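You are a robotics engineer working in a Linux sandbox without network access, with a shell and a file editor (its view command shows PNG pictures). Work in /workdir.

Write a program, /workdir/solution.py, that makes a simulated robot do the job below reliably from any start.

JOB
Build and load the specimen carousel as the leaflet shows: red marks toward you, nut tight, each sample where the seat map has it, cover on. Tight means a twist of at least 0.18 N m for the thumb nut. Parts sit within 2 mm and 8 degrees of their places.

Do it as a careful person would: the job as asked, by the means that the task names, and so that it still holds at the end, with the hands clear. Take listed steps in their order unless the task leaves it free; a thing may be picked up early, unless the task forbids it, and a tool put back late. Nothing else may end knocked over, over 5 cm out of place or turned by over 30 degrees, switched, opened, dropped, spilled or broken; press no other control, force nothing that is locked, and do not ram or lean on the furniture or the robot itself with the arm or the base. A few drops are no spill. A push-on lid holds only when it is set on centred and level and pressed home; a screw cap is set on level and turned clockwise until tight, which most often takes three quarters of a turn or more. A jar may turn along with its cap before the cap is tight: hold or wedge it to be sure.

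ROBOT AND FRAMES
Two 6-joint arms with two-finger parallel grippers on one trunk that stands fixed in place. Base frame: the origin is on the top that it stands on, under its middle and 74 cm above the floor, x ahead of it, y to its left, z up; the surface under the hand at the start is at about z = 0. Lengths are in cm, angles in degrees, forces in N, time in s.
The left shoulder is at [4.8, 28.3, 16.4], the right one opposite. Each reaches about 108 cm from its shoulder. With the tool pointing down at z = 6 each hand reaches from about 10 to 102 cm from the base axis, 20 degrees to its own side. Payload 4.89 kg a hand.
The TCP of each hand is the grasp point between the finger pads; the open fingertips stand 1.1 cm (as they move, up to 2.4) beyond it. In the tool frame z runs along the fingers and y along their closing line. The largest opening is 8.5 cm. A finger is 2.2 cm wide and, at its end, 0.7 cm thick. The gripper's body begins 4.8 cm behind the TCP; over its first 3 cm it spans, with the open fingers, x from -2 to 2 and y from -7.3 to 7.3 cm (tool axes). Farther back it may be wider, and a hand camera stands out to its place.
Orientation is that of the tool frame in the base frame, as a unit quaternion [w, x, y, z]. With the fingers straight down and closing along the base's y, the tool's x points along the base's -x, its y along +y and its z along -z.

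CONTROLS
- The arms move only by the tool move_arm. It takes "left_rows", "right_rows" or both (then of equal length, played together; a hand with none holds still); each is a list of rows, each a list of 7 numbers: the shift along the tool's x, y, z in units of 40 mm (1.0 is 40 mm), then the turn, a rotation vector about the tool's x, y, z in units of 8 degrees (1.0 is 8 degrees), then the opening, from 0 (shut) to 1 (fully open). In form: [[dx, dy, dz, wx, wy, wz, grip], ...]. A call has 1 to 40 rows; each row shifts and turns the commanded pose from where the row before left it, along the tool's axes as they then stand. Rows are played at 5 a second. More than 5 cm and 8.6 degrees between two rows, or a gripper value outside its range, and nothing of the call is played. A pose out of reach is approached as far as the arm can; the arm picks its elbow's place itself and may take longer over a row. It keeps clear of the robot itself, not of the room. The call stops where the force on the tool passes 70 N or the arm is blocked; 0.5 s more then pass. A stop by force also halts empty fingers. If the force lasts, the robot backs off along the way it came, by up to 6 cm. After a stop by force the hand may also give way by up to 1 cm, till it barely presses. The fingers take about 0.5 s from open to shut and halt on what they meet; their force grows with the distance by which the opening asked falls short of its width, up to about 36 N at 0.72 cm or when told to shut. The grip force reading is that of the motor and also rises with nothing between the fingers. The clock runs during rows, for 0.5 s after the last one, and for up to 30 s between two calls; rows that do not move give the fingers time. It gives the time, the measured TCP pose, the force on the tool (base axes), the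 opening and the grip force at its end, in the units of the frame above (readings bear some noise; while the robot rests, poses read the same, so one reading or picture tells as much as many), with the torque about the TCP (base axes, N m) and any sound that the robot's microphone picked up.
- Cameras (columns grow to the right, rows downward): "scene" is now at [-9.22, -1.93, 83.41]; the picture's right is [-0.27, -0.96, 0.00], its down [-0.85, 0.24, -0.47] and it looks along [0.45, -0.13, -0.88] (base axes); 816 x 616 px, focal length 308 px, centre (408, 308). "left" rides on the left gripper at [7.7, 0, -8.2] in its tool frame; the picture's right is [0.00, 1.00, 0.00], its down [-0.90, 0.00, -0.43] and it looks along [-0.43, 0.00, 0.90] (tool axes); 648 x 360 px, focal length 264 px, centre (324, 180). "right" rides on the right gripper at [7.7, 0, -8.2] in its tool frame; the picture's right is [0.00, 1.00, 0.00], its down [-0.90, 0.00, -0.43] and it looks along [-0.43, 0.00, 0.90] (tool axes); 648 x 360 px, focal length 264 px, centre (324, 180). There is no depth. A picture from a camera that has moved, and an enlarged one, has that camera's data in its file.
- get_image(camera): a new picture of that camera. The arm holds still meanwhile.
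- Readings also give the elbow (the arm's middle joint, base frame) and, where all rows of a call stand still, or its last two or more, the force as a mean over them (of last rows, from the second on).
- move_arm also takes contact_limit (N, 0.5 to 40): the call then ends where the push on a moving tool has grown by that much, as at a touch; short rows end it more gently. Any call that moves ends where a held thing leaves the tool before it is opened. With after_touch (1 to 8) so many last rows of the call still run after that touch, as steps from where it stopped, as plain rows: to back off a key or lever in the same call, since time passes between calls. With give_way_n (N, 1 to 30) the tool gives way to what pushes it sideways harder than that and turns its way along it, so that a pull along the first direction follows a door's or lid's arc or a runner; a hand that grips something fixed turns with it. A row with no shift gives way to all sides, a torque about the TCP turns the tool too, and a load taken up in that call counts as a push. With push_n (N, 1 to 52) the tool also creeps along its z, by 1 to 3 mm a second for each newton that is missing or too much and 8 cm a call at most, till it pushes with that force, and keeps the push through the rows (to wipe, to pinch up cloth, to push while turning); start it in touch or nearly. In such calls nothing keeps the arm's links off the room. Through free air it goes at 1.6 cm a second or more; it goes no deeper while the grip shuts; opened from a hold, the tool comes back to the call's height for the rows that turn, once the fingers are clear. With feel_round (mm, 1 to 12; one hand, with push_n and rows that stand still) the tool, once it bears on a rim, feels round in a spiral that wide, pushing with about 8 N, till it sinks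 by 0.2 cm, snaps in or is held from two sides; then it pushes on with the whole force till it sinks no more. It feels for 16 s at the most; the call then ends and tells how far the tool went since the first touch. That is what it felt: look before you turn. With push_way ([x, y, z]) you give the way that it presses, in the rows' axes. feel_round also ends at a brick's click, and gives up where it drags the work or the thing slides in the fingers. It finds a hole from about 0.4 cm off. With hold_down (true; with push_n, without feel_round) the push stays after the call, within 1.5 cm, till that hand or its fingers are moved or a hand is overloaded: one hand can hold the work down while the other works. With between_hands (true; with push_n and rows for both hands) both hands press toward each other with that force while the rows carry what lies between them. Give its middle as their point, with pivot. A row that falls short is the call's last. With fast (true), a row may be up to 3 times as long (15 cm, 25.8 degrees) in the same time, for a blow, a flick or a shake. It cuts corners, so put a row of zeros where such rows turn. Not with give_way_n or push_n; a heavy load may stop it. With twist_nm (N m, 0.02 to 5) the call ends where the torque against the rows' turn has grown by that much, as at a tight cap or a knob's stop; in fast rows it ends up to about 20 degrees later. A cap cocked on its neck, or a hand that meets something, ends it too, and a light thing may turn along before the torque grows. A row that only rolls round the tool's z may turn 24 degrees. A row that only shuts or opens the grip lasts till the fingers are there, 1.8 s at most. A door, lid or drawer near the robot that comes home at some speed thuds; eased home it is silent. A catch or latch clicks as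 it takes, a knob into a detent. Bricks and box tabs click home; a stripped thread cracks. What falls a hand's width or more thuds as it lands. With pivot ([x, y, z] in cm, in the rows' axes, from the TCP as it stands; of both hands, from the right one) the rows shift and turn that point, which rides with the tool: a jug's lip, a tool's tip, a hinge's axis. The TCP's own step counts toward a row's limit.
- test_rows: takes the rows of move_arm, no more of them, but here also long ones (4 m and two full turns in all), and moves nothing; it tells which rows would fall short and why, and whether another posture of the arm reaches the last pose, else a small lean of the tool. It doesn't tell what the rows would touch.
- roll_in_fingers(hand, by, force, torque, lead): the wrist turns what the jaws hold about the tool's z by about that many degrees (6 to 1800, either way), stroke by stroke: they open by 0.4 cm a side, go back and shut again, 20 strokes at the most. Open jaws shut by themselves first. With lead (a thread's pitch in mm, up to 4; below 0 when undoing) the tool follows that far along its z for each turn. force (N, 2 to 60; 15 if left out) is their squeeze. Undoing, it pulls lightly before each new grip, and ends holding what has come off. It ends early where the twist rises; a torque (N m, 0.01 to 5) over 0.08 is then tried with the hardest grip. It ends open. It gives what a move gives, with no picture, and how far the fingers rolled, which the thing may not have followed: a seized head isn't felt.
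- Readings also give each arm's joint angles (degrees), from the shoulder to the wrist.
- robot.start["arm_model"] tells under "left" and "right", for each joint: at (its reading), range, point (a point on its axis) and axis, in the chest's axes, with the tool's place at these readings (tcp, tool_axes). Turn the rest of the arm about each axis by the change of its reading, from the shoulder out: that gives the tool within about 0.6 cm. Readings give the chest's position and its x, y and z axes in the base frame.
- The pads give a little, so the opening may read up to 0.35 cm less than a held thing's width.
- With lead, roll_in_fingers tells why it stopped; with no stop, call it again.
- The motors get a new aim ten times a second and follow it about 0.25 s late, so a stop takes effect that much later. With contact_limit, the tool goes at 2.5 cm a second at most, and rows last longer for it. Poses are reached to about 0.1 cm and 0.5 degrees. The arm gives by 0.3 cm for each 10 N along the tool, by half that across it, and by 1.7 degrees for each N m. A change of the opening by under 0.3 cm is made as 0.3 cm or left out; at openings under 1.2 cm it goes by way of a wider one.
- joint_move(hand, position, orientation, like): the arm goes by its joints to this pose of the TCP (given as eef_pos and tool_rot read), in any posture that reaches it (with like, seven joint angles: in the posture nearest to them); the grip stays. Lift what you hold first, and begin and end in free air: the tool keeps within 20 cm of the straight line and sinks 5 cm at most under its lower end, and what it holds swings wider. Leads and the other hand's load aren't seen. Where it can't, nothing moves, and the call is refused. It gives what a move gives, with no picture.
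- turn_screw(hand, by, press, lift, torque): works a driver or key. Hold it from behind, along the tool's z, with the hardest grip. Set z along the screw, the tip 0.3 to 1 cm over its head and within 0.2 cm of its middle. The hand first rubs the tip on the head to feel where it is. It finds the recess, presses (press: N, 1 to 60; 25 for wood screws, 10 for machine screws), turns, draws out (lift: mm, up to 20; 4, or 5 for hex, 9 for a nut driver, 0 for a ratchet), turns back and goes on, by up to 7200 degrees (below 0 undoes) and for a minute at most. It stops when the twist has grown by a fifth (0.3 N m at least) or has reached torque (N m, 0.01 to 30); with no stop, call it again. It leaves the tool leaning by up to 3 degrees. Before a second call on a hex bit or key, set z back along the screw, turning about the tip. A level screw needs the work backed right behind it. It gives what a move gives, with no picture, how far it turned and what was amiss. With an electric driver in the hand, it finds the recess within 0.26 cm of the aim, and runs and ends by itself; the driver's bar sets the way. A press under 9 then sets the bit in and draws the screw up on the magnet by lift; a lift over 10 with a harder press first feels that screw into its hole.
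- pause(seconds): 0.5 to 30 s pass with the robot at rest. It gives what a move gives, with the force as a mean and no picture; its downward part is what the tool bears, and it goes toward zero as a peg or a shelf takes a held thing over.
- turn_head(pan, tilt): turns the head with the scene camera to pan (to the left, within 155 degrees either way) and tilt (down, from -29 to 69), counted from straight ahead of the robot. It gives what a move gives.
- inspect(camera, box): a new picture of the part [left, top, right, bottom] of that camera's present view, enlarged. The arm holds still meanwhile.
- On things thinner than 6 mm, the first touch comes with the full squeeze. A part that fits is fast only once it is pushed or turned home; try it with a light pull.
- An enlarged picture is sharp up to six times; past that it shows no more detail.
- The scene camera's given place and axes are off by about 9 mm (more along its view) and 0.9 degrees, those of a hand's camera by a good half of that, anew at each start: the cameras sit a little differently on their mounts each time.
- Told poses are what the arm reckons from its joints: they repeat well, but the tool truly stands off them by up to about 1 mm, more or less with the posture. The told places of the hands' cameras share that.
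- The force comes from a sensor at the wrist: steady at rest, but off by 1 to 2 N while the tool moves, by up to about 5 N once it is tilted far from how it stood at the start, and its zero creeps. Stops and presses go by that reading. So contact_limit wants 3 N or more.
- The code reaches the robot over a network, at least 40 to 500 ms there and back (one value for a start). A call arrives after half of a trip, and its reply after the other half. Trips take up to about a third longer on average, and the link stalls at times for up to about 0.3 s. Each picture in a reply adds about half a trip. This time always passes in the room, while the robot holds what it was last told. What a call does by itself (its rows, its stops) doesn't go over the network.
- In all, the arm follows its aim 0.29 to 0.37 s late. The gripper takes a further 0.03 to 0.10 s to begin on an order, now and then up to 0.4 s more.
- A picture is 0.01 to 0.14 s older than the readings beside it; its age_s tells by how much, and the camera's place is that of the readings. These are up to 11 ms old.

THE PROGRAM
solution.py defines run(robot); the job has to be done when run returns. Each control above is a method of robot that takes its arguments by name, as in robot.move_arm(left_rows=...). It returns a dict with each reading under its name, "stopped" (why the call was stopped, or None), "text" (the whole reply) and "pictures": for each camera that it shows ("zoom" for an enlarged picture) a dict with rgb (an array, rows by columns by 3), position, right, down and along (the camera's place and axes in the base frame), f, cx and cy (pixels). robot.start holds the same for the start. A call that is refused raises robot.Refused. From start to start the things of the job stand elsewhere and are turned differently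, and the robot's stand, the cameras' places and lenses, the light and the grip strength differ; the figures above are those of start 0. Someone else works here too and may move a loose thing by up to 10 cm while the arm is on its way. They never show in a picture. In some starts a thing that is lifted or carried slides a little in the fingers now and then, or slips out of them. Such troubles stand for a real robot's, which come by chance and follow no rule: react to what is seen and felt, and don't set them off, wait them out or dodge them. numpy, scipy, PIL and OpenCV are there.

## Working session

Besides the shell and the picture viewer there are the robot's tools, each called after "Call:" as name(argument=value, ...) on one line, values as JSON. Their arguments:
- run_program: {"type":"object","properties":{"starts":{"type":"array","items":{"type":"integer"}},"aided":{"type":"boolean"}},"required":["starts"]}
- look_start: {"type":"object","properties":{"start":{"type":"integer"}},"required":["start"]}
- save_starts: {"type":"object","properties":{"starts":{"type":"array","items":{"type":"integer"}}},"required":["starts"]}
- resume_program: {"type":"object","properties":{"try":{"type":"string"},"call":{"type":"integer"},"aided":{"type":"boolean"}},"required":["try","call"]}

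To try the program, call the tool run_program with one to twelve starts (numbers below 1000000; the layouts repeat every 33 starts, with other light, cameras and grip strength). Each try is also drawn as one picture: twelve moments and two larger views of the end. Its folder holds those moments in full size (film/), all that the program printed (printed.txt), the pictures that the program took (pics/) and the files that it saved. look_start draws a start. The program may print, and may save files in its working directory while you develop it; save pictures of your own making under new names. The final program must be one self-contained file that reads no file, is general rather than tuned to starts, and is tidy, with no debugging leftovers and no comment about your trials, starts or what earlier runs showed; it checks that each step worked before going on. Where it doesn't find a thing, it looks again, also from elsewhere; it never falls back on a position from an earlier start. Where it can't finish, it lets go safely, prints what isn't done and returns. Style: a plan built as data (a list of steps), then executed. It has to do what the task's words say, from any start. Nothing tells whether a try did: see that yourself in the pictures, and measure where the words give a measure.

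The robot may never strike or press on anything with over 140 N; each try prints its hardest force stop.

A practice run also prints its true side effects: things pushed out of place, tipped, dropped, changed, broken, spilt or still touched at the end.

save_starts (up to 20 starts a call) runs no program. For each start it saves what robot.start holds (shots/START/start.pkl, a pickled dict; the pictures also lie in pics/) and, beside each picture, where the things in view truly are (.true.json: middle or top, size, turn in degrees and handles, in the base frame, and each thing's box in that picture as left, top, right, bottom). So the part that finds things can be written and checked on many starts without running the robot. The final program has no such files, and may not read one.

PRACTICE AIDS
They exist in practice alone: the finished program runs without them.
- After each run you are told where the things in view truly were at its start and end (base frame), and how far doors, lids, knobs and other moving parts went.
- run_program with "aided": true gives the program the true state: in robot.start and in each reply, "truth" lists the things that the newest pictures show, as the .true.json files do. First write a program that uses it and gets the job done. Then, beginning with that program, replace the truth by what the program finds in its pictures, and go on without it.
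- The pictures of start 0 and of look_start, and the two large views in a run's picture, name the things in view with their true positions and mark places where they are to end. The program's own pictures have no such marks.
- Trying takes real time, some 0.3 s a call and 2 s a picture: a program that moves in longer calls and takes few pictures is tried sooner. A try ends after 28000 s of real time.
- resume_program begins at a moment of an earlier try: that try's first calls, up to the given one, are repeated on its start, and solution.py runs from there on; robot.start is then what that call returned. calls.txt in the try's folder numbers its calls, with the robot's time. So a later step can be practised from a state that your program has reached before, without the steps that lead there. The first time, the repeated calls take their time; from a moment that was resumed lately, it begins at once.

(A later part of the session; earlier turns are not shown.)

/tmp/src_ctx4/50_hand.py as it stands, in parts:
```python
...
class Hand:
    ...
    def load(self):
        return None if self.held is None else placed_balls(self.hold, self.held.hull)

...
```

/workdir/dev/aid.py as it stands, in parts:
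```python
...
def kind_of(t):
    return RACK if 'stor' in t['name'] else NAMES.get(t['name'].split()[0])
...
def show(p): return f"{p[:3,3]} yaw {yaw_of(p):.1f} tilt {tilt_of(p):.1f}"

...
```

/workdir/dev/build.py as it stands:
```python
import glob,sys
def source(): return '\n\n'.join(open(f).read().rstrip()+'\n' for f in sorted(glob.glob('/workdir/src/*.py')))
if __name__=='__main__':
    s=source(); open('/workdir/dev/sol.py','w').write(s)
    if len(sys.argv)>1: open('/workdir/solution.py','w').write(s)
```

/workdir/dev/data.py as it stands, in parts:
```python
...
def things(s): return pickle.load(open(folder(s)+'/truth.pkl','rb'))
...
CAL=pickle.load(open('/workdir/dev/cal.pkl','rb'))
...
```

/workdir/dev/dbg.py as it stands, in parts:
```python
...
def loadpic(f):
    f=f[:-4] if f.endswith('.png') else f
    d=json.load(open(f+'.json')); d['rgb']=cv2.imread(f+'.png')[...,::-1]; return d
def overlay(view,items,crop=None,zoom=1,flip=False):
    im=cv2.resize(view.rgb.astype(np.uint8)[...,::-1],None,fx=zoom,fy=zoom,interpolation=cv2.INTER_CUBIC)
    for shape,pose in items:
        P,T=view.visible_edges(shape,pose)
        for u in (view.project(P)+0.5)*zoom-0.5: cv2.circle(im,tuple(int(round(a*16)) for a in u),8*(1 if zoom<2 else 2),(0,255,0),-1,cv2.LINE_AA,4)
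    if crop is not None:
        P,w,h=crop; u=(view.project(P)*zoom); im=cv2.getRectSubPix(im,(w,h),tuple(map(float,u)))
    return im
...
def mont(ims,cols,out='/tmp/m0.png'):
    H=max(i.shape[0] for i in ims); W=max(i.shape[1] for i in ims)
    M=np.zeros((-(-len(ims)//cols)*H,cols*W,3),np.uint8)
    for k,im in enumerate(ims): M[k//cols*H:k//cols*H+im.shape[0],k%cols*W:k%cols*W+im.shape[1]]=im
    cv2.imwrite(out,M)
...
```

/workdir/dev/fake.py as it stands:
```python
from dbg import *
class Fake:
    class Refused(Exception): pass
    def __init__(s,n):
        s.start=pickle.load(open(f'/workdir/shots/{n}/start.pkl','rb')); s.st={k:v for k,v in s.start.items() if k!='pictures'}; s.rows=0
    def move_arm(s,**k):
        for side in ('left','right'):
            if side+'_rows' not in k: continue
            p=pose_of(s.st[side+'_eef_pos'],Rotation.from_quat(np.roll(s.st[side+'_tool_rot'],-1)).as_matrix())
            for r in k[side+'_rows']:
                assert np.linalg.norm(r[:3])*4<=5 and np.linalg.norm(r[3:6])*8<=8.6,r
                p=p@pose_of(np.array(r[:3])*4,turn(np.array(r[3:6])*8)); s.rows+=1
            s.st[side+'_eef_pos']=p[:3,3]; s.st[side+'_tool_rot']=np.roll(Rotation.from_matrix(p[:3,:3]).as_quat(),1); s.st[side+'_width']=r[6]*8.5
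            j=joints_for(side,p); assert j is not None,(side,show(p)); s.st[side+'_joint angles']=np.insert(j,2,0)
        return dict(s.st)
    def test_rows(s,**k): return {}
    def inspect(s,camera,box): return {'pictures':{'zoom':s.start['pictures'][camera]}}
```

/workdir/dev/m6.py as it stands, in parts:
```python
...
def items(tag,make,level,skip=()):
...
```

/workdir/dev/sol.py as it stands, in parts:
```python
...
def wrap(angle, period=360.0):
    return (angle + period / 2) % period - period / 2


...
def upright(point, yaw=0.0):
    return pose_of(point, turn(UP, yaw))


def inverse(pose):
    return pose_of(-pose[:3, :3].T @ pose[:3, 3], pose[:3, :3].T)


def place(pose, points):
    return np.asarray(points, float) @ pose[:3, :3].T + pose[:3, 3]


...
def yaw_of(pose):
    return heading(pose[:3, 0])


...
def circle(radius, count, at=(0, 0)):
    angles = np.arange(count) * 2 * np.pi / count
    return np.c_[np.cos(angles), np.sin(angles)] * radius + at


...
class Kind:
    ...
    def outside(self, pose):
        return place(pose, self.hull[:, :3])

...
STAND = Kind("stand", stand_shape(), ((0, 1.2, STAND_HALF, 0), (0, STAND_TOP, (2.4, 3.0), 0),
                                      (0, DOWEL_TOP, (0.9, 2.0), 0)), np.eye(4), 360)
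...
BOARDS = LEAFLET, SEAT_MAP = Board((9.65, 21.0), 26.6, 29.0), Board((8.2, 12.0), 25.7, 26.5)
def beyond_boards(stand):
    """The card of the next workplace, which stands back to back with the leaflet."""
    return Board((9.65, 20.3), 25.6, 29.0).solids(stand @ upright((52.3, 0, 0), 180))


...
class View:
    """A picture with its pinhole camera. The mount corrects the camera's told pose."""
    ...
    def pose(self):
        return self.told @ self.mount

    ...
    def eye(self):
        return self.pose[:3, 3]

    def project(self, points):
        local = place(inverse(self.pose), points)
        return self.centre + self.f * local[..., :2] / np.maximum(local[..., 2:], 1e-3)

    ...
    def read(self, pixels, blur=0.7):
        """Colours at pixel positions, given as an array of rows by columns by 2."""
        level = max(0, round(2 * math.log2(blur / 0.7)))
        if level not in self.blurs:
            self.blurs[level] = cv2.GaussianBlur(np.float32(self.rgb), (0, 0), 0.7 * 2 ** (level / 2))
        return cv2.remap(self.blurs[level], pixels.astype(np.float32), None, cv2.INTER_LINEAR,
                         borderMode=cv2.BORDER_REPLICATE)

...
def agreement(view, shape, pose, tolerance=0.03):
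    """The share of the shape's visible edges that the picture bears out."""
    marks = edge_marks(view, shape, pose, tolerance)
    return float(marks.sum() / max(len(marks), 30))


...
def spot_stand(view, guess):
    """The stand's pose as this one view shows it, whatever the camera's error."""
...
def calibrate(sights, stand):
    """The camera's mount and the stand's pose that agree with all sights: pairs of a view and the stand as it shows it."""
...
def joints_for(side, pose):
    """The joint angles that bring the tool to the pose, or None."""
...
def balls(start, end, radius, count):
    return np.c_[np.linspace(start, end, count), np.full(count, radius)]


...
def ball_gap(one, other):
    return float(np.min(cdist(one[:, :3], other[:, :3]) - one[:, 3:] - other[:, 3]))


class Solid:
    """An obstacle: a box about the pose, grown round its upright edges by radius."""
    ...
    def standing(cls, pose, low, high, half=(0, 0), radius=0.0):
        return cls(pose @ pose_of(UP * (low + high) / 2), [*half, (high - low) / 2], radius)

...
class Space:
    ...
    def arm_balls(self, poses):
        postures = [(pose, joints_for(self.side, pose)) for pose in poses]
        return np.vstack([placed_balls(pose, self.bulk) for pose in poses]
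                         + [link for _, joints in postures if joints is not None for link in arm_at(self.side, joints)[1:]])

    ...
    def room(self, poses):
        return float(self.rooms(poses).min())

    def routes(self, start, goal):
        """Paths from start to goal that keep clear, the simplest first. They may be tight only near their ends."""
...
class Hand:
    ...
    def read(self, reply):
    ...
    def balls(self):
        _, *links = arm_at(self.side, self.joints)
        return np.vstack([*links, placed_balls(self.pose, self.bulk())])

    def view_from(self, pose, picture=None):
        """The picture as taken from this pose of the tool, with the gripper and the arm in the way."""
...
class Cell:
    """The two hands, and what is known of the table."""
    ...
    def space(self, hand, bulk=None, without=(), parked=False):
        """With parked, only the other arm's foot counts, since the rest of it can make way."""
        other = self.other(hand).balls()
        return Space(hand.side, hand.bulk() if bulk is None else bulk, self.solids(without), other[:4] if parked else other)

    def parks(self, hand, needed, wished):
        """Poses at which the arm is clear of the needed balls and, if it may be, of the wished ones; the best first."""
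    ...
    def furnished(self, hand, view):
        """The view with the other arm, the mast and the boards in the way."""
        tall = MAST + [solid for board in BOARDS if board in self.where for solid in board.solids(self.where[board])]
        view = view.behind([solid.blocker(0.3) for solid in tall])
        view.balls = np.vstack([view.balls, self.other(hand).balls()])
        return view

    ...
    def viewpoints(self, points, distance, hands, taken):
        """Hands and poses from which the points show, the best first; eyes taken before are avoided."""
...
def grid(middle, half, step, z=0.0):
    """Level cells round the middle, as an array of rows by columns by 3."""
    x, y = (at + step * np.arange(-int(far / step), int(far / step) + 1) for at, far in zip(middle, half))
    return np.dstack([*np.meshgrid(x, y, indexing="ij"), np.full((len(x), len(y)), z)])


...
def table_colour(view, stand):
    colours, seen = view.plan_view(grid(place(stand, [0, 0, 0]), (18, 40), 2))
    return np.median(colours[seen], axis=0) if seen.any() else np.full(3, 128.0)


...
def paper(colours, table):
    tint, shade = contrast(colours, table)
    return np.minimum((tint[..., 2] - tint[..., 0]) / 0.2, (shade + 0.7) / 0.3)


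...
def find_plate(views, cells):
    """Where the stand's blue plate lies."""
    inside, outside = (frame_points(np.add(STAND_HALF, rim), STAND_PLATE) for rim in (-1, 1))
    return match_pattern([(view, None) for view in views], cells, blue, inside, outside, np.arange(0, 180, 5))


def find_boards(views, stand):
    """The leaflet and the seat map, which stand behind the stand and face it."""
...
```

Call:
run_program(starts=[34])

```text
start 34: the program ran to its end; ended at 107 s after 63 calls; force stops 0; side effects: none; picture: runs/031_start34/film.png
truly, at the start (base frame, cm): stage shuttle middle [41.7, -10.7, 2.8], turned 6.0 degrees; height sleeve middle [29.0, -27.3, 0.6], turned -5.0 degrees; stub turret middle [25.5, -38.7, 1.0], turned 14.0 degrees; beam current cup middle [36.2, 19.5, 1.0], turned -102.0 degrees; garnet sample middle [25.5, -22.4, 1.0], turned -138.0 degrees; alumina sample middle [40.9, 20.8, 1.0], turned 106.0 degrees; malachite sample middle [35.6, 28.8, 1.0], turned -59.0 degrees; sulphur sample middle [26.5, 9.5, 1.9], turned 177.0 degrees; graphite sample middle [38.3, -2.2, 1.0], turned 163.0 degrees; carnelian sample middle [43.6, -2.3, 1.0], turned 43.0 degrees; fluorite sample middle [27.2, -0.4, 1.0], turned -109.0 degrees; dust cover middle [40.0, 7.5, 2.7], turned -90.0 degrees; thumb nut middle [34.8, -21.5, 0.6], turned 72.0 degrees; leaflet middle [57.4, -19.5, 13.3], turned -90.0 degrees; seat map middle [57.5, 17.8, 12.8], turned -90.0 degrees; leaflet middle [78.6, -9.5, 13.3], turned 90.0 degrees
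truly, at the end (base frame, cm): stage shuttle middle [41.7, -10.7, 2.8], turned 6.0 degrees; height sleeve middle [29.0, -27.3, 0.6], turned -5.0 degrees; stub turret middle [25.5, -38.7, 1.0], turned 14.0 degrees; beam current cup middle [36.2, 19.5, 1.0], turned -102.0 degrees; garnet sample middle [25.5, -22.4, 1.0], turned -138.0 degrees; alumina sample middle [40.9, 20.8, 1.0], turned 106.0 degrees; malachite sample middle [35.6, 28.8, 1.0], turned -59.0 degrees; sulphur sample middle [26.5, 9.5, 1.9], turned 177.0 degrees; graphite sample middle [38.3, -2.2, 1.0], turned 163.0 degrees; rhodonite sample middle [17.0, -7.5, 1.0], turned -75.0 degrees; azurite sample middle [13.4, -12.9, 1.0], turned 82.0 degrees; carnelian sample middle [43.6, -2.3, 1.0], turned 43.0 degrees; fluorite sample middle [27.2, -0.4, 1.0], turned -109.0 degrees; dust cover middle [40.0, 7.5, 2.7], turned -90.0 degrees; thumb nut middle [34.8, -21.5, 0.6], turned 72.0 degrees; stub storage block middle [26.1, 12.1, 0.8], turned -89.0 degrees
END cpu 50 t 104
```

```bash
cd /workdir/dev; cat dbg.py | head -40; cat > /tmp/t1.py <<'E'
import sys; sys.path.insert(0,'/workdir/dev')
from dbg import *
from fake import Fake
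import sol
from aid import *
Fake.get_image=lambda s,camera:{'pictures':{camera:next(v for k,v in s.start['pictures'].items() if k!='scene')}}
R=Fake(34); C=Cell(R); D='/workdir/runs/030_start34/pics/'
def setp(h,name):
    v=View(loadpic(D+name)); h.pose=v.told@inverse(h.camera); h.joints=joints_for(h.side,h.pose); h.opening=h.width=2.0
    R.st.update({h.side+'_eef_pos':h.pose[:3,3],h.side+'_tool_rot':np.roll(Rotation.from_matrix(h.pose[:3,:3]).as_quat(),1),h.side+'_width':h.width,h.side+'_joint angles':np.insert(h.joints,2,0)})
    return h.view_from(h.pose,loadpic(D+name))
r,l=C.hands
w=[setp(r,'008_right'),setp(l,'009_left')]; w=[C.furnished(h,v) for h,v in zip(C.hands,w)]
W=pickle.load(open('/workdir/runs/031_start34/where.pkl','rb')); C.where[STAND]=W['stand']
C.where.update(find_boards(w,C.where[STAND])); print([show(C.where[b]) for b in BOARDS],show(W['leaflet']),show(W['seat map']))
C.unknown = [Solid.standing(np.eye(4), 0, 6, (200, 200)), *beyond_boards(C.where[STAND])]
setp(r,'025_right'); print(show(r.pose),r.joints)
print('room',C.space(r).room([r.pose]),C.space(l).room([l.pose]))
vp=C.viewpoints(STAND.outside(C.where[STAND]),21,[l],[])
for h,p in vp[:8]:
    sp=C.space(h,parked=True); path=next(sp.routes(h.pose,p),None)
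    print(show(p),path is not None)
    if path:
        needed,wished=(sp.arm_balls([h.pose,*ps]) for ps in ([p],path)); ps=C.parks(r,needed,wished); print('  gap',ball_gap(r.balls(),wished),len(ps),[next(C.space(r).routes(r.pose,q),None) is not None for q in ps[:5]])
E
export OMP_NUM_THREADS=1 OPENBLAS_NUM_THREADS=1; python3 /tmp/t1.py
```

```text
import sys,json,glob,pickle,os
sys.path.insert(0,'/workdir/dev')
import build; open('/workdir/dev/sol.py','w').write(build.source())
from aid import *
np.set_printoptions(suppress=True,precision=3,linewidth=170)
def loadpic(f):
    f=f[:-4] if f.endswith('.png') else f
    d=json.load(open(f+'.json')); d['rgb']=cv2.imread(f+'.png')[...,::-1]; return d
def overlay(view,items,crop=None,zoom=1,flip=False):
    im=cv2.resize(view.rgb.astype(np.uint8)[...,::-1],None,fx=zoom,fy=zoom,interpolation=cv2.INTER_CUBIC)
    for shape,pose in items:
        P,T=view.visible_edges(shape,pose)
        for u in (view.project(P)+0.5)*zoom-0.5: cv2.circle(im,tuple(int(round(a*16)) for a in u),8*(1 if zoom<2 else 2),(0,255,0),-1,cv2.LINE_AA,4)
    if crop is not None:
        P,w,h=crop; u=(view.project(P)*zoom); im=cv2.getRectSubPix(im,(w,h),tuple(map(float,u)))
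    return im
def label(im,t):
    im=im.copy(); cv2.putText(im,t,(3,13),0,0.42,(0,0,0),3); cv2.putText(im,t,(3,13),0,0.42,(255,255,0),1); return im
def mont(ims,cols,out='/tmp/m0.png'):
    H=max(i.shape[0] for i in ims); W=max(i.shape[1] for i in ims)
    M=np.zeros((-(-len(ims)//cols)*H,cols*W,3),np.uint8)
    for k,im in enumerate(ims): M[k//cols*H:k//cols*H+im.shape[0],k%cols*W:k%cols*W+im.shape[1]]=im
    cv2.imwrite(out,M)
def truth(s):
    T={}
    for c in ['scene','left','right']:
        for t in json.load(open(f'/workdir/shots/{s}/pics/000_{c}.true.json'))['things']: T[t['name']]=t
    return T
['[ 57.963 -19.878   0.   ] yaw 0.3 tilt 0.0', '[62.963 17.122  0.   ] yaw -7.7 tilt 0.0'] [ 57.463 -19.878   0.   ] yaw 0.3 tilt 0.0 [57.463 17.622  0.   ] yaw -1.7 tilt 0.0
[ 27.939 -10.54   12.945] yaw -30.0 tilt 162.1 [  24.633   -7.731  129.586  111.156   75.516 -126.768]
room 4.289170237133778 4.499999999999998
[ 25.062 -10.471  13.267] yaw 60.0 tilt 180.0 True
  gap -5.919135508341611 28 [True, True, True, True, True]
[ 25.592 -10.558  13.267] yaw 90.0 tilt 180.0 True
  gap -5.973453711443015 28 [True, True, True, True, True]
[24.455 -9.628 13.267] yaw -0.0 tilt 180.0 True
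  gap -5.366252545021295 28 [True, True, True, True, True]
[ 26.095 -10.368  13.267] yaw 120.0 tilt 180.0 True
  gap -5.7741096179928855 28 [True, True, True, True, True]
[27.829 -8.293 13.012] yaw 30.0 tilt 162.0 True
  gap -3.965148898405272 28 [True, True, True, True, True]
[26.522 -9.421 13.267] yaw 180.0 tilt 180.0 True
  gap -5.736756856131144 28 [True, True, True, True, True]
[28.132 -9.628 13.012] yaw -0.0 tilt 162.0 True
  gap -5.688092964332947 28 [True, True, True, True, True]
[ 23.274 -13.567  12.373] yaw 60.0 tilt 162.0 True
  gap -7.915775103317651 24 [True, True, True, False, True]
```

```bash
cd /workdir/dev; cat > /tmp/t2.py <<'E'
exec(open('/tmp/t1.py').read().split("W=pickle")[0])
views=[C.furnished(h,h.view_from(h.pose,loadpic(D+n))) for h,n in zip(C.hands,('010_zoom','011_zoom'))]
rough = find_plate(w, grid((50, 0), (45, 40), 0.5)); print(show(rough))
fits = [(view, spot_stand(view, rough @ upright((0, 0, 0), flip))) for view in views for flip in (0, 180)]
for v,p in fits: print(show(p),agreement(v,STAND.shape,p))
view, pose = max(fits, key=lambda entry: agreement(entry[0], STAND.shape, entry[1]))
C.where[STAND] = upright(pose[:3, 3] * [1, 1, 0], yaw_of(pose))
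C.where.update(find_boards(w,C.where[STAND])); print([show(C.where[b]) for b in BOARDS])
C.unknown = [Solid.standing(np.eye(4), 0, 6, (200, 200)), *beyond_boards(C.where[STAND])]
sights=[]
for v in [views[0]]+[setp(r,n) for n in ('016_zoom','020_zoom','024_zoom')]:
    seen=spot_stand(v,C.where[STAND]); print(show(seen),agreement(v,STAND.shape,seen)); sights.append((v,seen))
m,st=calibrate(sights,C.where[STAND]); print(m,show(st)); C.where[STAND]=st
setp(r,'025_right')
print('room',C.space(r).room([r.pose]),C.space(l).room([l.pose]))
vp=C.viewpoints(STAND.outside(C.where[STAND]),21,[l],[]); print(len(vp))
for h,p in vp[:8]:
    sp=C.space(h,parked=True); path=next(sp.routes(h.pose,p),None)
    print(show(p),path is not None)
ims=[overlay(v,[]) for v in w]
for v,im in zip(w,ims):
    for b in BOARDS:
        for u in v.project(place(C.where[b],b.rim(0))): cv2.circle(im,tuple(int(a) for a in u),2,(0,0,255),-1)
mont(ims,2)
E
export OMP_NUM_THREADS=1 OPENBLAS_NUM_THREADS=1; python3 /tmp/t2.py
```

```text
[ 24. -10.   0.] yaw 0.0 tilt 0.0
[24.022 -9.695  0.447] yaw 0.6 tilt 0.5 0.8065268497840622
[24.024 -9.698  0.452] yaw -179.4 tilt 0.5 0.7321805310769735
[26.008 -9.475 -0.403] yaw 0.3 tilt 1.5 0.8803311077571235
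[26.008 -9.475 -0.403] yaw -179.7 tilt 1.5 0.8803311077571233
['[ 57.48  -19.314   0.   ] yaw 0.3 tilt 0.0', '[62.98  17.186  0.   ] yaw -7.7 tilt 0.0']
[24.023 -9.696  0.449] yaw 0.6 tilt 0.5 0.8076212415216993
[24.562 -9.042  0.168] yaw 0.8 tilt 0.5 0.8080063703992165
[26.383 -9.558  0.154] yaw 0.8 tilt 0.5 0.7811841283873318
[ 24.986 -10.392   0.182] yaw 0.9 tilt 0.1 0.7664875217218527
[[ 1.    -0.012 -0.01  -0.783]
 [ 0.012  1.    -0.005  0.008]
 [ 0.01   0.005  1.     0.158]
 [ 0.     0.     0.     1.   ]] [25.398 -9.53   0.   ] yaw -0.1 tilt 0.0
room 4.289170237133778 4.499999999999998
33
[ 24.971 -10.476  13.267] yaw 60.0 tilt 180.0 True
[ 25.501 -10.563  13.267] yaw 90.0 tilt 180.0 True
[24.364 -9.633 13.267] yaw -0.0 tilt 180.0 True
[ 26.004 -10.373  13.267] yaw 120.0 tilt 180.0 True
[27.738 -8.298 13.012] yaw 30.0 tilt 162.0 True
[26.431 -9.426 13.267] yaw 180.0 tilt 180.0 True
[28.041 -9.633 13.012] yaw -0.0 tilt 162.0 True
[ 23.183 -13.573  12.373] yaw 60.0 tilt 162.0 True
```

```bash
cd /workdir/dev; cat >> /tmp/t2.py <<'E'
mont([overlay(v,[(STAND.shape,p)]) for v,p in fits]+ims,2)
E
export OMP_NUM_THREADS=1 OPENBLAS_NUM_THREADS=1; python3 /tmp/t2.py >/dev/null; cat ../src/30_view.py
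```

```text
# ---------------------------------------------------------------- fitting shapes to pictures

CHANCE = 0.4    # how well a wrong edge may seem to be borne out


class View:
    """A picture with its pinhole camera. The mount corrects the camera's told pose."""

    def __init__(self, picture):
        self.rgb = picture["rgb"]
        axes = np.array([picture["right"], picture["down"], picture["along"]], float).T
        self.told = pose_of(picture["position"], Rotation.from_matrix(axes).as_matrix())
        self.mount, self.cast = np.eye(4), np.ones(3)
        self.f = float(picture["f"])
        self.centre = np.array([picture["cx"], picture["cy"]], float) - 0.5
        self.size = np.array(self.rgb.shape[1::-1])
        self.blockers, self.balls = [], np.zeros((0, 4))
        self.blurs = {}

    def behind(self, blockers):
        """The same view with more things in the way."""
        view = copy.copy(self)
        view.blockers = self.blockers + blockers
        return view

    @property
    def pose(self):
        return self.told @ self.mount

    @property
    def eye(self):
        return self.pose[:3, 3]

    def project(self, points):
        local = place(inverse(self.pose), points)
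        return self.centre + self.f * local[..., :2] / np.maximum(local[..., 2:], 1e-3)

    def scale(self, point):
        """Pixels to a cm at that point."""
        return self.f / np.maximum(place(inverse(self.pose), point)[..., 2], 1e-3)

    def on_level(self, pixels, z):
        flat = (np.asarray(pixels, float) - self.centre) / self.f
        rays = np.concatenate([flat, np.ones_like(flat[..., :1])], -1) @ self.pose[:3, :3].T
        return self.eye + rays * (z - self.eye[2]) / np.minimum(rays[..., 2:], -1e-3)

    def shows(self, points, margin=2.0):
        """Which points lie in the picture and behind none of the known blockers."""
        points = np.atleast_2d(points)
        pixels = self.project(points)
        clear = np.all((pixels >= margin) & (pixels <= self.size - 1 - margin), 1)
        if not clear.any():
            return clear
        eye, middle = self.eye, points[clear].mean(0)
        spread = np.linalg.norm(points[clear] - middle, axis=1).max()
        bounds = np.vstack([*(body.ball for body in self.blockers), self.balls])
        near = segment_gaps(bounds[:, :3], eye, middle)[:, 0] < bounds[:, 3] + spread
        for body in compress(self.blockers, near):
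            clear[clear] = ~body.hides(points[clear], eye)
        balls = self.balls[near[len(self.blockers):]]
        clear[clear] = np.all(segment_gaps(balls[:, :3], eye, points[clear]) > balls[:, 3:], 0)
        return clear

    def resolves(self, points):
        """Which points show from near and steeply enough to make out small things."""
        steep = unit(self.eye - points)[:, 2]
        return self.shows(points, 12) & (steep > 0.65) & (self.scale(points) * np.sqrt(np.abs(steep)) > 5)

    def read(self, pixels, blur=0.7):
        """Colours at pixel positions, given as an array of rows by columns by 2."""
        level = max(0, round(2 * math.log2(blur / 0.7)))
        if level not in self.blurs:
            self.blurs[level] = cv2.GaussianBlur(np.float32(self.rgb), (0, 0), 0.7 * 2 ** (level / 2))
        return cv2.remap(self.blurs[level], pixels.astype(np.float32), None, cv2.INTER_LINEAR,
                         borderMode=cv2.BORDER_REPLICATE)

    def colours(self, points, blur=0.7):
        return self.read(self.project(points)[None], blur)[0]

    def plan_view(self, cells):
        """The colours of a grid's cells, and which of them show."""
        return self.read(self.project(cells)), self.shows(cells.reshape(-1, 3)).reshape(cells.shape[:2])

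    def visible_edges(self, shape, pose):
        points, tangents = shape.edges(place(inverse(pose), self.eye))
        points, tangents = place(pose, points), tangents @ pose[:3, :3].T
        seen = self.shows(points)
        return points[seen], tangents[seen]

    def match(self, points, tangents, reach):
        """For each edge point: its normal in the picture, the way to the nearest clear edge, and that edge's strength."""
        pixels = self.project(points)
        along = unit(self.project(points + 0.01 * tangents) - pixels)
        normals = along[:, ::-1] * [1, -1]
        step = max(0.5, reach / 10)
        offsets = np.arange(-12, 13) * step
        across = pixels[:, None] + normals[:, None] * offsets[:, None]
        profile = sum(self.read(across + along[:, None] * side * max(1.0, step), 0.8 * step)
                      for side in (-1.5, 0, 1.5)) / 3
        profile = profile * 8 / np.sqrt(profile.mean(1, keepdims=True) + 4)
        slope = np.linalg.norm(profile[:, 2:] - profile[:, :-2], axis=2) / min(2 * step, 2.0)
        before, here, after = slope[:, :-2], slope[:, 1:-1], slope[:, 2:]
        merit = np.where((here >= before) & (here > after), np.sqrt(here), 0)
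        merit = merit * np.exp(-0.5 * (offsets[2:-2] / (0.6 * reach)) ** 2)
        rows, best = np.arange(len(points)), merit.argmax(1)
        before, here, after = before[rows, best], here[rows, best], after[rows, best]
        fraction = np.clip(0.5 * (before - after) / np.minimum(before - 2 * here + after, -1e-6), -1, 1)
        strength = np.where(merit[rows, best] > 0, here ** 2 / (here ** 2 + 16), 0)
        return normals, offsets[2:-2][best] + fraction * step, strength

    def slopes(self, points, normals):
        """How far each edge point moves along its normal in the picture for a shift of the point."""
        local = place(inverse(self.pose), points)
        inward = -np.sum(normals * local[:, :2], 1) / local[:, 2]
        return (np.c_[normals, inward] * (self.f / local[:, 2:])) @ self.pose[:3, :3].T


def edge_terms(view, shape, pose, reach):
    """Weighted least-squares rows that pull the shape's edges onto the picture's."""
    points, tangents = view.visible_edges(shape, pose)
    if len(points) < 5:
        return np.zeros((0, 3)), np.zeros((0, 3)), np.zeros(0)
    pixels = max(2.0, reach * view.scale(pose[:3, 3]))
    normals, offsets, strength = view.match(points, tangents, pixels)
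    spread = pixels / 2.5
    weights = np.sqrt(strength) / (1 + (offsets / (1.3 * spread)) ** 2) / spread
    return points, view.slopes(points, normals) * weights[:, None], offsets * weights


def edge_marks(view, shape, pose, tolerance):
    """For each visible edge point, how well the picture bears it out: from 0 to 1."""
    points, tangents = view.visible_edges(shape, pose)
    if len(points) < 5:
        return np.zeros(0)
    pixels = max(1.0, tolerance * view.scale(pose[:3, 3]))
    _, offsets, strength = view.match(points, tangents, 2.5 * pixels)
    return strength * np.exp(-0.5 * (offsets / pixels) ** 2)


def agreement(view, shape, pose, tolerance=0.03):
    """The share of the shape's visible edges that the picture bears out."""
    marks = edge_marks(view, shape, pose, tolerance)
    return float(marks.sum() / max(len(marks), 30))


def evidence(view, shape, pose):
    """The length of edge that the pose explains, less a price for all that it claims."""
    return float(np.sum(edge_marks(view, shape, pose, 0.03) - CHANCE) * shape.spacing)


def edge_field(colours, spread, wanted=True):
    """The edges in a picture, spread over so many pixels: strength times the cosine and sine of twice the direction."""
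    shades = 16 * np.sqrt(colours + 4)
    across, down = (cv2.Sobel(shades, -1, *order, scale=1 / 8) for order in ((1, 0), (0, 1)))
    field = np.sum((across + 1j * down) ** 2, 2)
    power, way = np.abs(field), np.exp(0.5j * np.angle(field))
    pixels, step = np.dstack(np.indices(power.shape)[::-1]), np.dstack([way.real, way.imag])
    beside = [cv2.remap(power, np.float32(pixels + side * step), None, cv2.INTER_LINEAR) for side in (-1, 1)]
    field *= wanted * (power >= np.maximum(*beside)) / (power + 16)
    return cv2.GaussianBlur(np.float32(np.dstack([field.real, field.imag]) * 2.5 * spread), (0, 0), spread)


def correlate(field, offsets, directions, half):
    """For each place at least half a stencil inside the field: how many of the edge points round it lie on edges."""
    columns, rows = np.clip(np.rint(offsets) + half, 0, 2 * half).astype(int).T
    doubled = (unit(directions) @ [1j, -1]) ** 2
    stencil = np.zeros((2 * half + 1, 2 * half + 1, 2), np.float32)
    np.add.at(stencil, (rows, columns), np.c_[doubled.real, doubled.imag])
    return cv2.matchTemplate(field, stencil, cv2.TM_CCORR)


def search(view, shape, poses, reach, tolerance):
    """The one of the poses whose edges the picture bears out best, once slid on its level by up to reach."""
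    middle = np.mean([place(pose, shape.middle) for pose in poses], 0)
    centre, stride = view.project(middle), max(1.0, tolerance * view.scale(middle) / 1.2)
    scale = view.scale(middle) / stride
    half = int(1.3 * scale * np.linalg.norm(shape.points - shape.middle, axis=1).max()) + 2
    slack = int(reach * scale) + 1
    window = np.dstack(np.indices([2 * (half + slack) + 1] * 2)[::-1]) - half - slack
    field = edge_field(view.read(centre + window * stride, 0.6 * stride), 1.2)
    best, found = -np.inf, poses[0]
    for pose in poses:
        points, tangents = view.visible_edges(shape, pose)
        if len(points) < 5:
            continue
        pixels = view.project(points)
        scores = correlate(field, (pixels - centre) / stride, view.project(points + 0.01 * tangents) - pixels, half)
        _, score, _, at = cv2.minMaxLoc(scores - CHANCE * len(points))
        if score > best:
            anchor = points.mean(0)
            moved = view.on_level(view.project(anchor) + np.subtract(at, slack) * stride, anchor[2])
            best, found = score, shifted(pose, moved - anchor)
    return found


def fit(view, shape, pose, reach, shift=(1, 1, 0.001), swing=(0.01, 0.01, 30), finest=0.02):
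    """Moves the pose till the shape's edges lie on the picture's.

    shift and swing say how far the first pose may be off, along and about the base's axes."""
    stiffness = 1 / np.r_[shift, np.radians(swing)] ** 2
    moved = np.zeros(6)
    rounds = int(2.5 * math.log2(max(reach / finest, 1.0))) + 3
    for span in np.maximum(reach * 0.5 ** (np.arange(rounds) / 2.5), finest):
        middle = place(pose, shape.middle)
        points, slopes, offsets = edge_terms(view, shape, pose, span)
        rows = np.c_[slopes, np.cross(points - middle, slopes)]
        step = np.linalg.solve(np.diag(stiffness) + rows.T @ rows, rows.T @ offsets - stiffness * moved)
        moved += step
        pose = shifted(swung(pose, middle, turn(np.degrees(step[3:]))), step[:3])
    return pose


def spot_stand(view, guess):
    """The stand's pose as this one view shows it, whatever the camera's error."""
    along = unit(guess[:3, 3] - view.eye)
    for reach, depths, yaws in ((2.5, (-1, 0, 1), (-3, 0, 3)), (0.6, np.arange(-1.5, 1.6, 0.5), (-1.5, 0, 1.5))):
        poses = [shifted(guess @ upright((0, 0, 0), yaw), along * depth) for depth in depths for yaw in yaws]
        guess = search(view, STAND.shape, poses, reach, 0.1)
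    return fit(view, STAND.shape, guess, 0.3, (1, 1, 1), (1, 1, 3), 0.03)


def calibrate(sights, stand):
    """The camera's mount and the stand's pose that agree with all sights: pairs of a view and the stand as it shows it."""
    marks = []
    for view, seen in sights:
        points = view.visible_edges(STAND.shape, seen)[0][::4]
        marks.append((view, place(inverse(seen), points), place(inverse(view.pose), points)))

    def unpack(x):
        return pose_of(x[:3], turn(x[3:6])), stand @ upright([*x[6:8], 0], x[8])

    def misses(x):
        mount, pose = unpack(x)
        parts = [x / 20]
        for view, points, seen in marks:
            local = place(inverse(view.pose @ mount) @ pose, points)
            parts.append(np.ravel(local[:, :2] * seen[:, 2:] / local[:, 2:] - seen[:, :2]))
        return np.concatenate(parts)

    return unpack(least_squares(misses, np.zeros(9)).x)
```

View /tmp/m0.png

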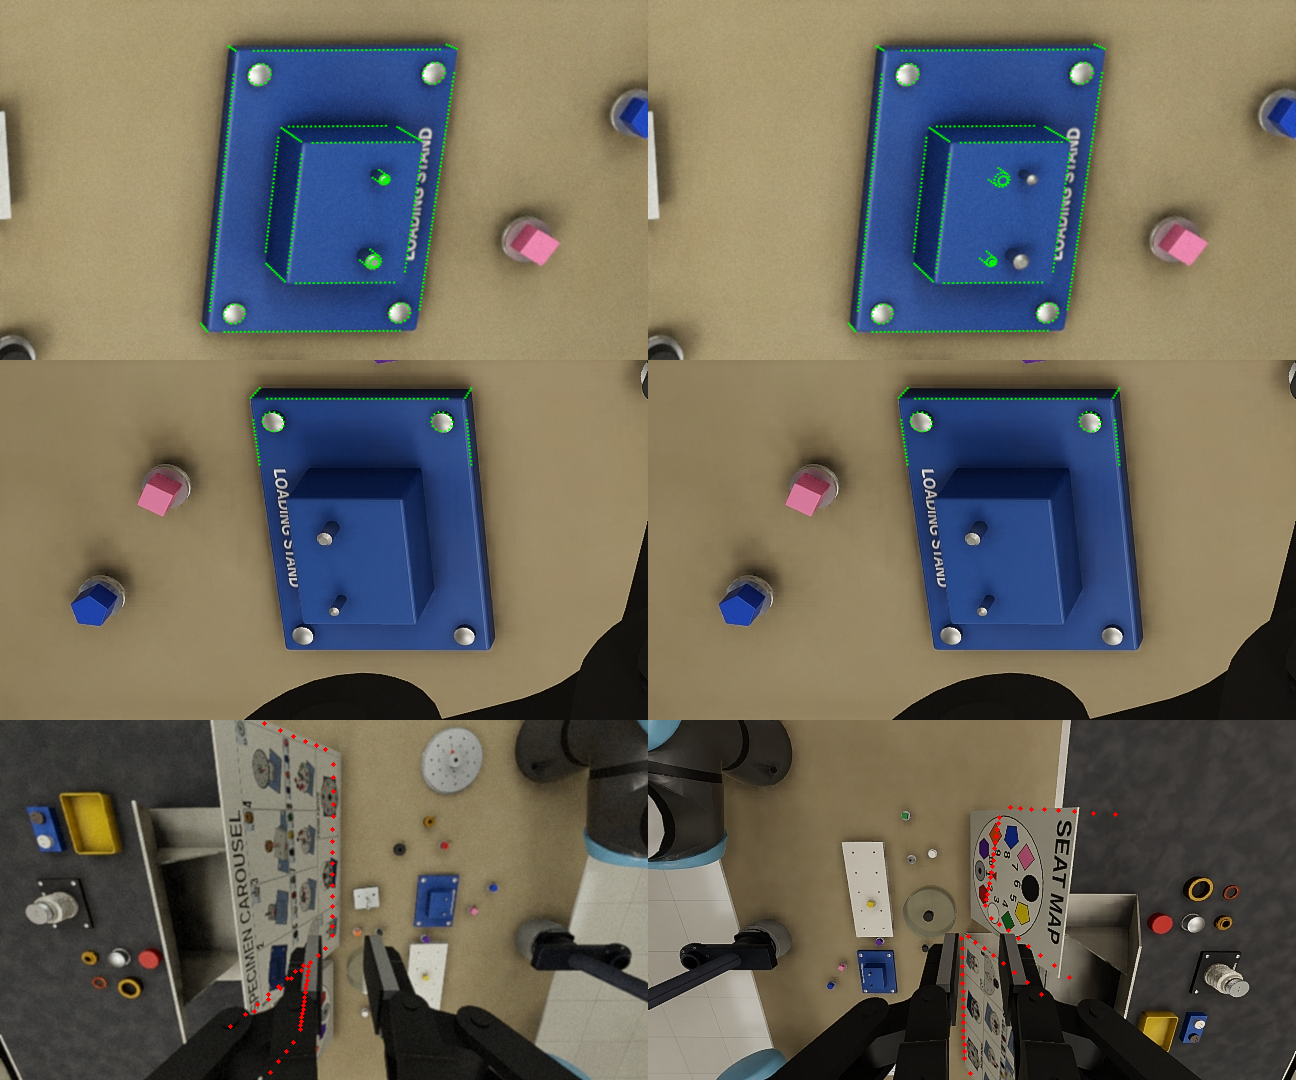

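```bash
cd /workdir/dev; cat data.py; cat > /tmp/t3.py <<'E'
exec(open('/tmp/t2.py').read().split("sights=[]")[0])
out=[]
for v in w:
    t=table_colour(v,C.where[STAND]); print(t)
    p=np.clip(paper(v.rgb.astype(float),t),0,1); out+= [v.rgb[...,::-1].astype(np.uint8)]; out+=[np.dstack([p*255]*3).astype(np.uint8)]
mont(out,2)
from data import *
for s in range(33):
    st=CAL[s,'left'][1]; o=[]
    for n,t in things(s).items():
        if kind_of(t) is None and gap(t['centre'],st[:3,3])<50: o.append((t['name'],place(inverse(st),t['centre'])[:2].round(1).tolist(),round(wrap(t['yaw']+90-yaw_of(st),180))))
    print(s,st[:2,3].round(1),sorted(o))
E
export OMP_NUM_THREADS=1 OPENBLAS_NUM_THREADS=1; python3 /tmp/t3.py
```

```text
from dbg import *
import os
def folder(s): return [d for d in sorted(glob.glob(f'/workdir/runs/02[123]_start{s}')) if os.path.exists(d+'/truth.pkl')][-1]
def things(s): return pickle.load(open(folder(s)+'/truth.pkl','rb'))
def tiles(s,i): return [loadv(f) for f in sorted(glob.glob(f'{folder(s)}/s{i}_*.pkl'))]
def standviews(s,side): return [loadv(f'{folder(s)}/c{side}_{j}') for j in range(4)]
def fingerview(s,side): return loadv(f'{folder(s)}/f{side}')
def fixed(s): return pickle.load(open(folder(s)+'/fixed.pkl','rb'))
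CAL=pickle.load(open('/workdir/dev/cal.pkl','rb'))
def _unused(s):
    st=CAL[s,'left'][1]; out=[]
    for i in range(4):
        V=tiles(s,i)
        for v in V: v.mount=CAL[s,v.extra[0]][0]
        out.append(Sighting(V,work_area(st,3)))
    return st,out
[ 24. -10.   0.] yaw 0.0 tilt 0.0
[24.022 -9.695  0.447] yaw 0.6 tilt 0.5 0.8065268497840622
[24.024 -9.698  0.452] yaw -179.4 tilt 0.5 0.7321805310769735
[26.008 -9.475 -0.403] yaw 0.3 tilt 1.5 0.8803311077571235
[26.008 -9.475 -0.403] yaw -179.7 tilt 1.5 0.8803311077571233
['[ 57.48  -19.314   0.   ] yaw 0.3 tilt 0.0', '[62.98  17.186  0.   ] yaw -7.7 tilt 0.0']
[138.811 125.934  94.889]
[124.221 108.905  79.155]
0 [25.5 -4.5] [('leaflet', [31.9, -10.0], 0), ('seat map', [32.0, 28.9], -3)]
1 [25.5 -9.5] [('leaflet', [31.9, -10.2], 0), ('seat map', [32.2, 27.1], 0)]
2 [25.5 -9.5] [('leaflet', [31.9, -10.0], 0), ('seat map', [33.0, 27.2], 1)]
3 [74.5  4.5] [('leaflet', [29.4, -12.0], 2), ('seat map', [32.3, 31.1], -4)]
4 [25.5  5.5] [('leaflet', [31.9, -10.0], 0), ('seat map', [30.2, 27.7], 14)]
5 [25.5 -9.5] [('leaflet', [31.9, -10.0], 0), ('seat map', [30.9, 29.9], -1)]
6 [25.6  0.4] [('leaflet', [30.6, -12.1], 1), ('seat map', [32.9, 27.4], -1)]
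7 [25.5 -4.5] [('leaflet', [30.5, -10.6], -1), ('seat map', [32.6, 25.7], -3)]
8 [25.5 -4.5] [('leaflet', [32.2, -9.4], 0), ('seat map', [31.6, 32.2], -8)]
9 [25.5 -4.5] [('leaflet', [31.9, -10.1], 0), ('seat map', [31.6, 30.0], 1)]
10 [25.5 -4.6] [('leaflet', [30.9, -13.4], 1), ('seat map', [31.9, 26.0], 0)]
11 [25.5 -9.5] [('leaflet', [31.9, -10.1], 0), ('seat map', [24.3, 33.3], 3)]
12 [25.5 -9.5] [('leaflet', [31.9, -10.0], 0), ('seat map', [30.5, 30.5], 0)]
13 [74.6  4.5] [('leaflet', [31.0, -10.2], -2), ('seat map', [31.6, 25.2], 2)]
14 [20.4 -9.5] [('leaflet', [28.2, -13.8], 0), ('seat map', [32.8, 29.5], 1)]
15 [25.5  5.5] [('leaflet', [32.2, -8.6], 0), ('seat map', [32.2, 29.1], 0)]
16 [20.5  0.5] [('leaflet', [31.7, -13.2], 1), ('seat map', [32.2, 24.4], 7)]
17 [25.5  0.5] [('leaflet', [31.9, -10.0], -1), ('seat map', [31.4, 25.7], 3)]
18 [25.5 -9.5] [('leaflet', [30.7, -16.1], 2), ('seat map', [32.7, 29.5], 3)]
19 [25.5 -4.5] [('leaflet', [29.8, -18.0], -2), ('seat map', [32.3, 26.8], 7)]
20 [20.5 -4.6] [('leaflet', [31.3, -13.9], 2), ('seat map', [31.3, 24.2], -1)]
21 [25.5  0.5] [('leaflet', [31.9, -10.1], 0), ('seat map', [30.9, 28.2], 0)]
22 [25.4 -4.5] [('leaflet', [31.9, -10.2], 0), ('seat map', [31.8, 25.6], 5)]
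23 [25.6 -4.5] [('leaflet', [29.4, -18.2], 5), ('seat map', [33.4, 25.7], -1)]
24 [25.5 -4.5] [('leaflet', [31.8, -10.1], 0), ('seat map', [32.6, 25.8], 1)]
25 [20.5 -9.5] [('leaflet', [31.9, -10.2], 0), ('seat map', [33.7, 31.0], 1)]
26 [25.5 -9.5] [('leaflet', [30.6, -11.1], 0), ('seat map', [32.7, 30.6], -3)]
27 [25.5 -4.5] [('leaflet', [31.9, -10.0], 0), ('seat map', [32.2, 29.9], 3)]
28 [20.5 -9.4] [('leaflet', [31.9, -10.1], 0), ('seat map', [32.1, 26.5], 0)]
29 [20.5 -9.6] [('leaflet', [31.8, -10.0], 0), ('seat map', [33.2, 26.2], 1)]
30 [20.5 -9.4] [('leaflet', [31.9, -10.2], 0), ('seat map', [31.9, 29.5], -2)]
31 [25.5 -4.5] [('leaflet', [28.9, -14.0], 1), ('seat map', [31.0, 21.7], -1)]
32 [25.4 -4.5] [('leaflet', [31.8, -11.4], 1), ('seat map', [32.2, 23.9], -1)]
```

View /tmp/m0.png

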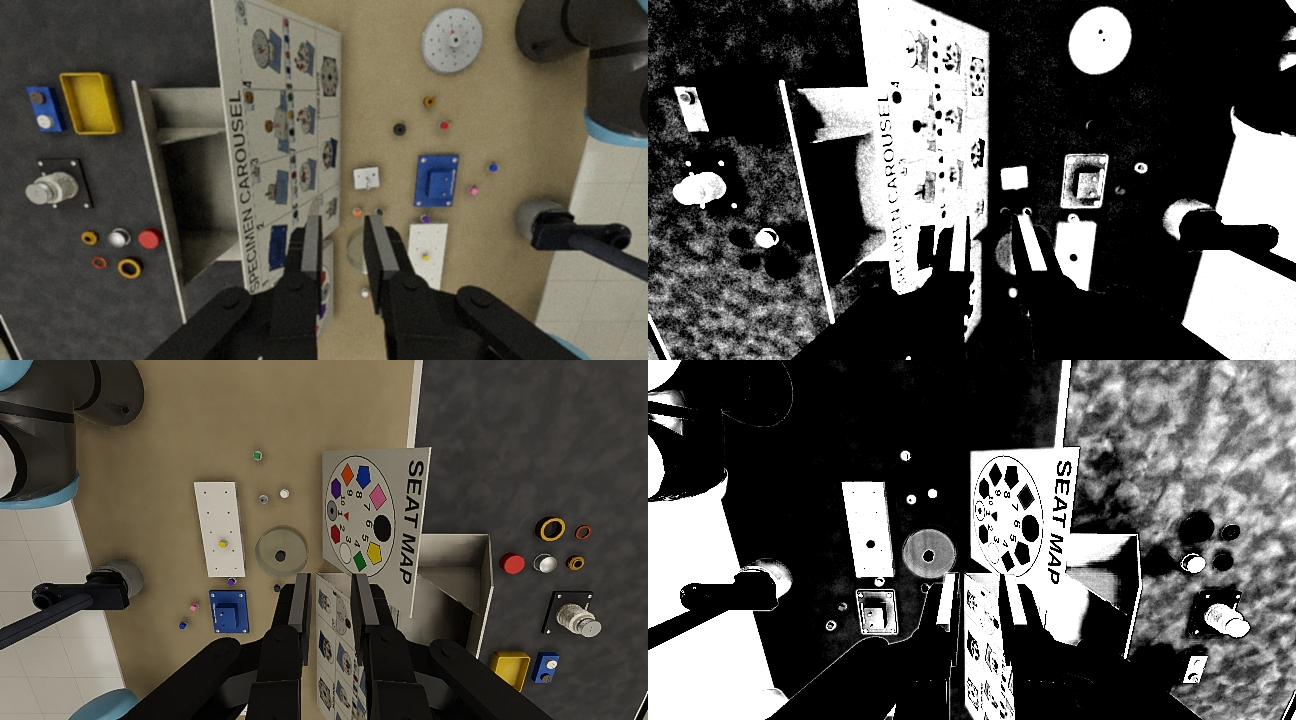

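```bash
cd /workdir; sed -n '120,200p' runs/030_start40/log.txt | cut -c1-260; grep -n -A8 -B8 "^39[0-9] " runs/030_start40/calls.txt | head -5; awk '$2>785 && $2<830' runs/030_start40/calls.txt
```

```text
[782] lower 0.10 xy [ 0.05 -0.01] F [ 0.2 -0.7 -0.1]
[784] measure v087_mcarnelian d [0.03 0.02 0.06] r [0.1 0.  0.5] ag 0.88
[784] MOVE carnelian right [24.2  7.8  1.9] tilt 0 pitch 0 cost 0.5 -> turret
[788] examine v088_ecarnelian d [-0.04  0.13  0.04] r [-0. -0.  0.] ag 0.87 tilt 0 carn:0.3 rhod:3.0
[795] STOP right stopped in row 1 (right hand): the force on the tool passed its limit at 70 N (the readings are from after the stop); the commanded pose is now the measured one w 1.2
[795] ## the fingers shut to 1.2 cm on the carnelian; trying again
[799] MOVE carnelian right [24.1  7.9  1.9] tilt 0 pitch 0 cost 0.5 -> turret
[801] examine v089_ecarnelian d [ 0.   -0.02  0.  ] r [-0.  -0.  24.4] ag 0.91 tilt 0 carn:0.3 rhod:3.0
[801] MOVE carnelian right [24.1  7.9  1.9] tilt 0 pitch 0 cost 0.5 -> turret
[806] examine v090_ecarnelian d [-0.02  0.02 -0.  ] r [-0.  -0.  -0.7] ag 0.90 tilt 0 carn:0.2 rhod:3.1
[818] hold v091_hcarnelian tool-frame d [ 0.   -0.05  0.09] r [-2.2  1.4 -0.5] ag 0.89 w 1.89
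[818] measure v092_mturret d [ 0.03  0.07 -0.02] r [ 0.  -0.  -0.1] ag 0.69
[824] lower -0.00 xy [-0.   -0.02] F [-1.   0.   1.3]
[826] measure v093_mcarnelian d [-0.06 -0.02 -0.04] r [-1.2  2.1  0.6] ag 0.81
[826] ## Done: put the carnelian in seat 9
[826] MOVE fluorite right [15.3 25.8  1. ] tilt 0 pitch 0 cost 0.0 -> turret
[835] examine v094_efluorite d [-0.01  0.11 -0.  ] r [ 0.  -0.   0.6] ag 0.89 tilt 0 fluo:0.3 alum:5.3
[850] hold v095_hfluorite tool-frame d [-0.05  0.09  0.09] r [0.5 1.7 0.3] ag 0.85 w 1.89
[850] measure v096_mturret d [ 0.02  0.1  -0.04] r [ 0.  0. -0.] ag 0.68
[855] lower 0.01 xy [0.01 0.06] F [0.2 0.3 1.6]
[858] measure v097_mfluorite d [0.03 0.01 0.05] r [-0.6  0.7 -0.6] ag 0.81
[858] ## Done: put the fluorite in seat 10
[861] measure v098_mturret d [ 0.02  0.11 -0.01] r [ 0.  0. -0.] ag 0.66
[861] measure v099_mbeamcurrent d [0.03 0.01 0.05] r [-0.1 -0.1  0. ] ag 0.78
[861] measure v100_mgarnet d [-0.08 -0.01  0.13] r [-2.   0.5 -0.2] ag 0.78
[861] measure v101_malumina d [-0.06  0.    0.03] r [ 0.3 -0.  -0. ] ag 0.74
[861] measure v102_mmalachite d [-0.02 -0.05 -0.03] r [ 0.4  0.2 -2.5] ag 0.79
[861] measure v103_msulphur d [-0.03 -0.04  0.  ] r [-0.5  0.  -0.3] ag 0.82
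[861] measure v104_mgraphite d [-0.05 -0.05  0.03] r [0.5 1.5 0. ] ag 0.78
[861] measure v105_mrhodonite d [ 0.02 -0.05  0.05] r [ 0.   0.3 -0.3] ag 0.81
[861] measure v106_mazurite d [ 0.03 -0.05  0.05] r [-0.9 -0.7 -0.6] ag 0.80
[861] measure v107_mcarnelian d [ 0.02 -0.04  0.1 ] r [-0.3  0.6  0.1] ag 0.84
[861] measure v108_mfluorite d [ 0.05 -0.    0.04] r [-0.7  1.3 -0.2] ag 0.78
[861] ## Done: check the seats
[861] MOVE cover right [41.2 19.3  2.7] tilt 0 pitch 0 cost 0.0 -> turret
[868] examine v109_ecover d [0.11 0.13 0.  ] r [0. 0. 0.] ag 0.50 tilt 0 
[878] hold v110_hcover tool-frame d [-0.01 -0.02  0.04] r [ 0.2 -0.2  0. ] ag 0.66 w 2.16
[878] measure v111_mturret d [0.01 0.06 0.01] r [ 0.   0.  -0.9] ag 0.61
[886] lower -0.01 xy [-0.03  0.03] F [-0.4 -0.3  0.6]
[889] measure v112_mcover d [-0.03  0.04 -0.  ] r [-0.  -0.2 -0. ] ag 0.69
[889] ## Done: put the cover on
[891] ## Done: take the hands clear
382-382 794.4 s move_arm
383-383 795.4 s move_arm
384-384 796.5 s move_arm
385-385 798.9 s move_arm
386-386 799.7 s test_rows
378 785.7 s test_rows
379 788.2 s move_arm
380 788.4 s inspect
381 791.9 s move_arm
382 794.4 s move_arm
383 795.4 s move_arm
384 796.5 s move_arm
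385 798.9 s move_arm
386 799.7 s test_rows
387 800.8 s move_arm
388 800.9 s inspect
389 804.0 s test_rows
390 805.8 s move_arm
391 805.9 s inspect
392 809.3 s move_arm
393 812.0 s move_arm
394 813.2 s move_arm
395 814.7 s move_arm
396 815.2 s test_rows
397 818.5 s move_arm
398 818.7 s inspect
399 819.0 s inspect
400 820.6 s move_arm
401 821.8 s move_arm
402 823.8 s move_arm
403 825.0 s move_arm
404 826.5 s move_arm
405 826.6 s inspect
406 828.4 s test_rows
```

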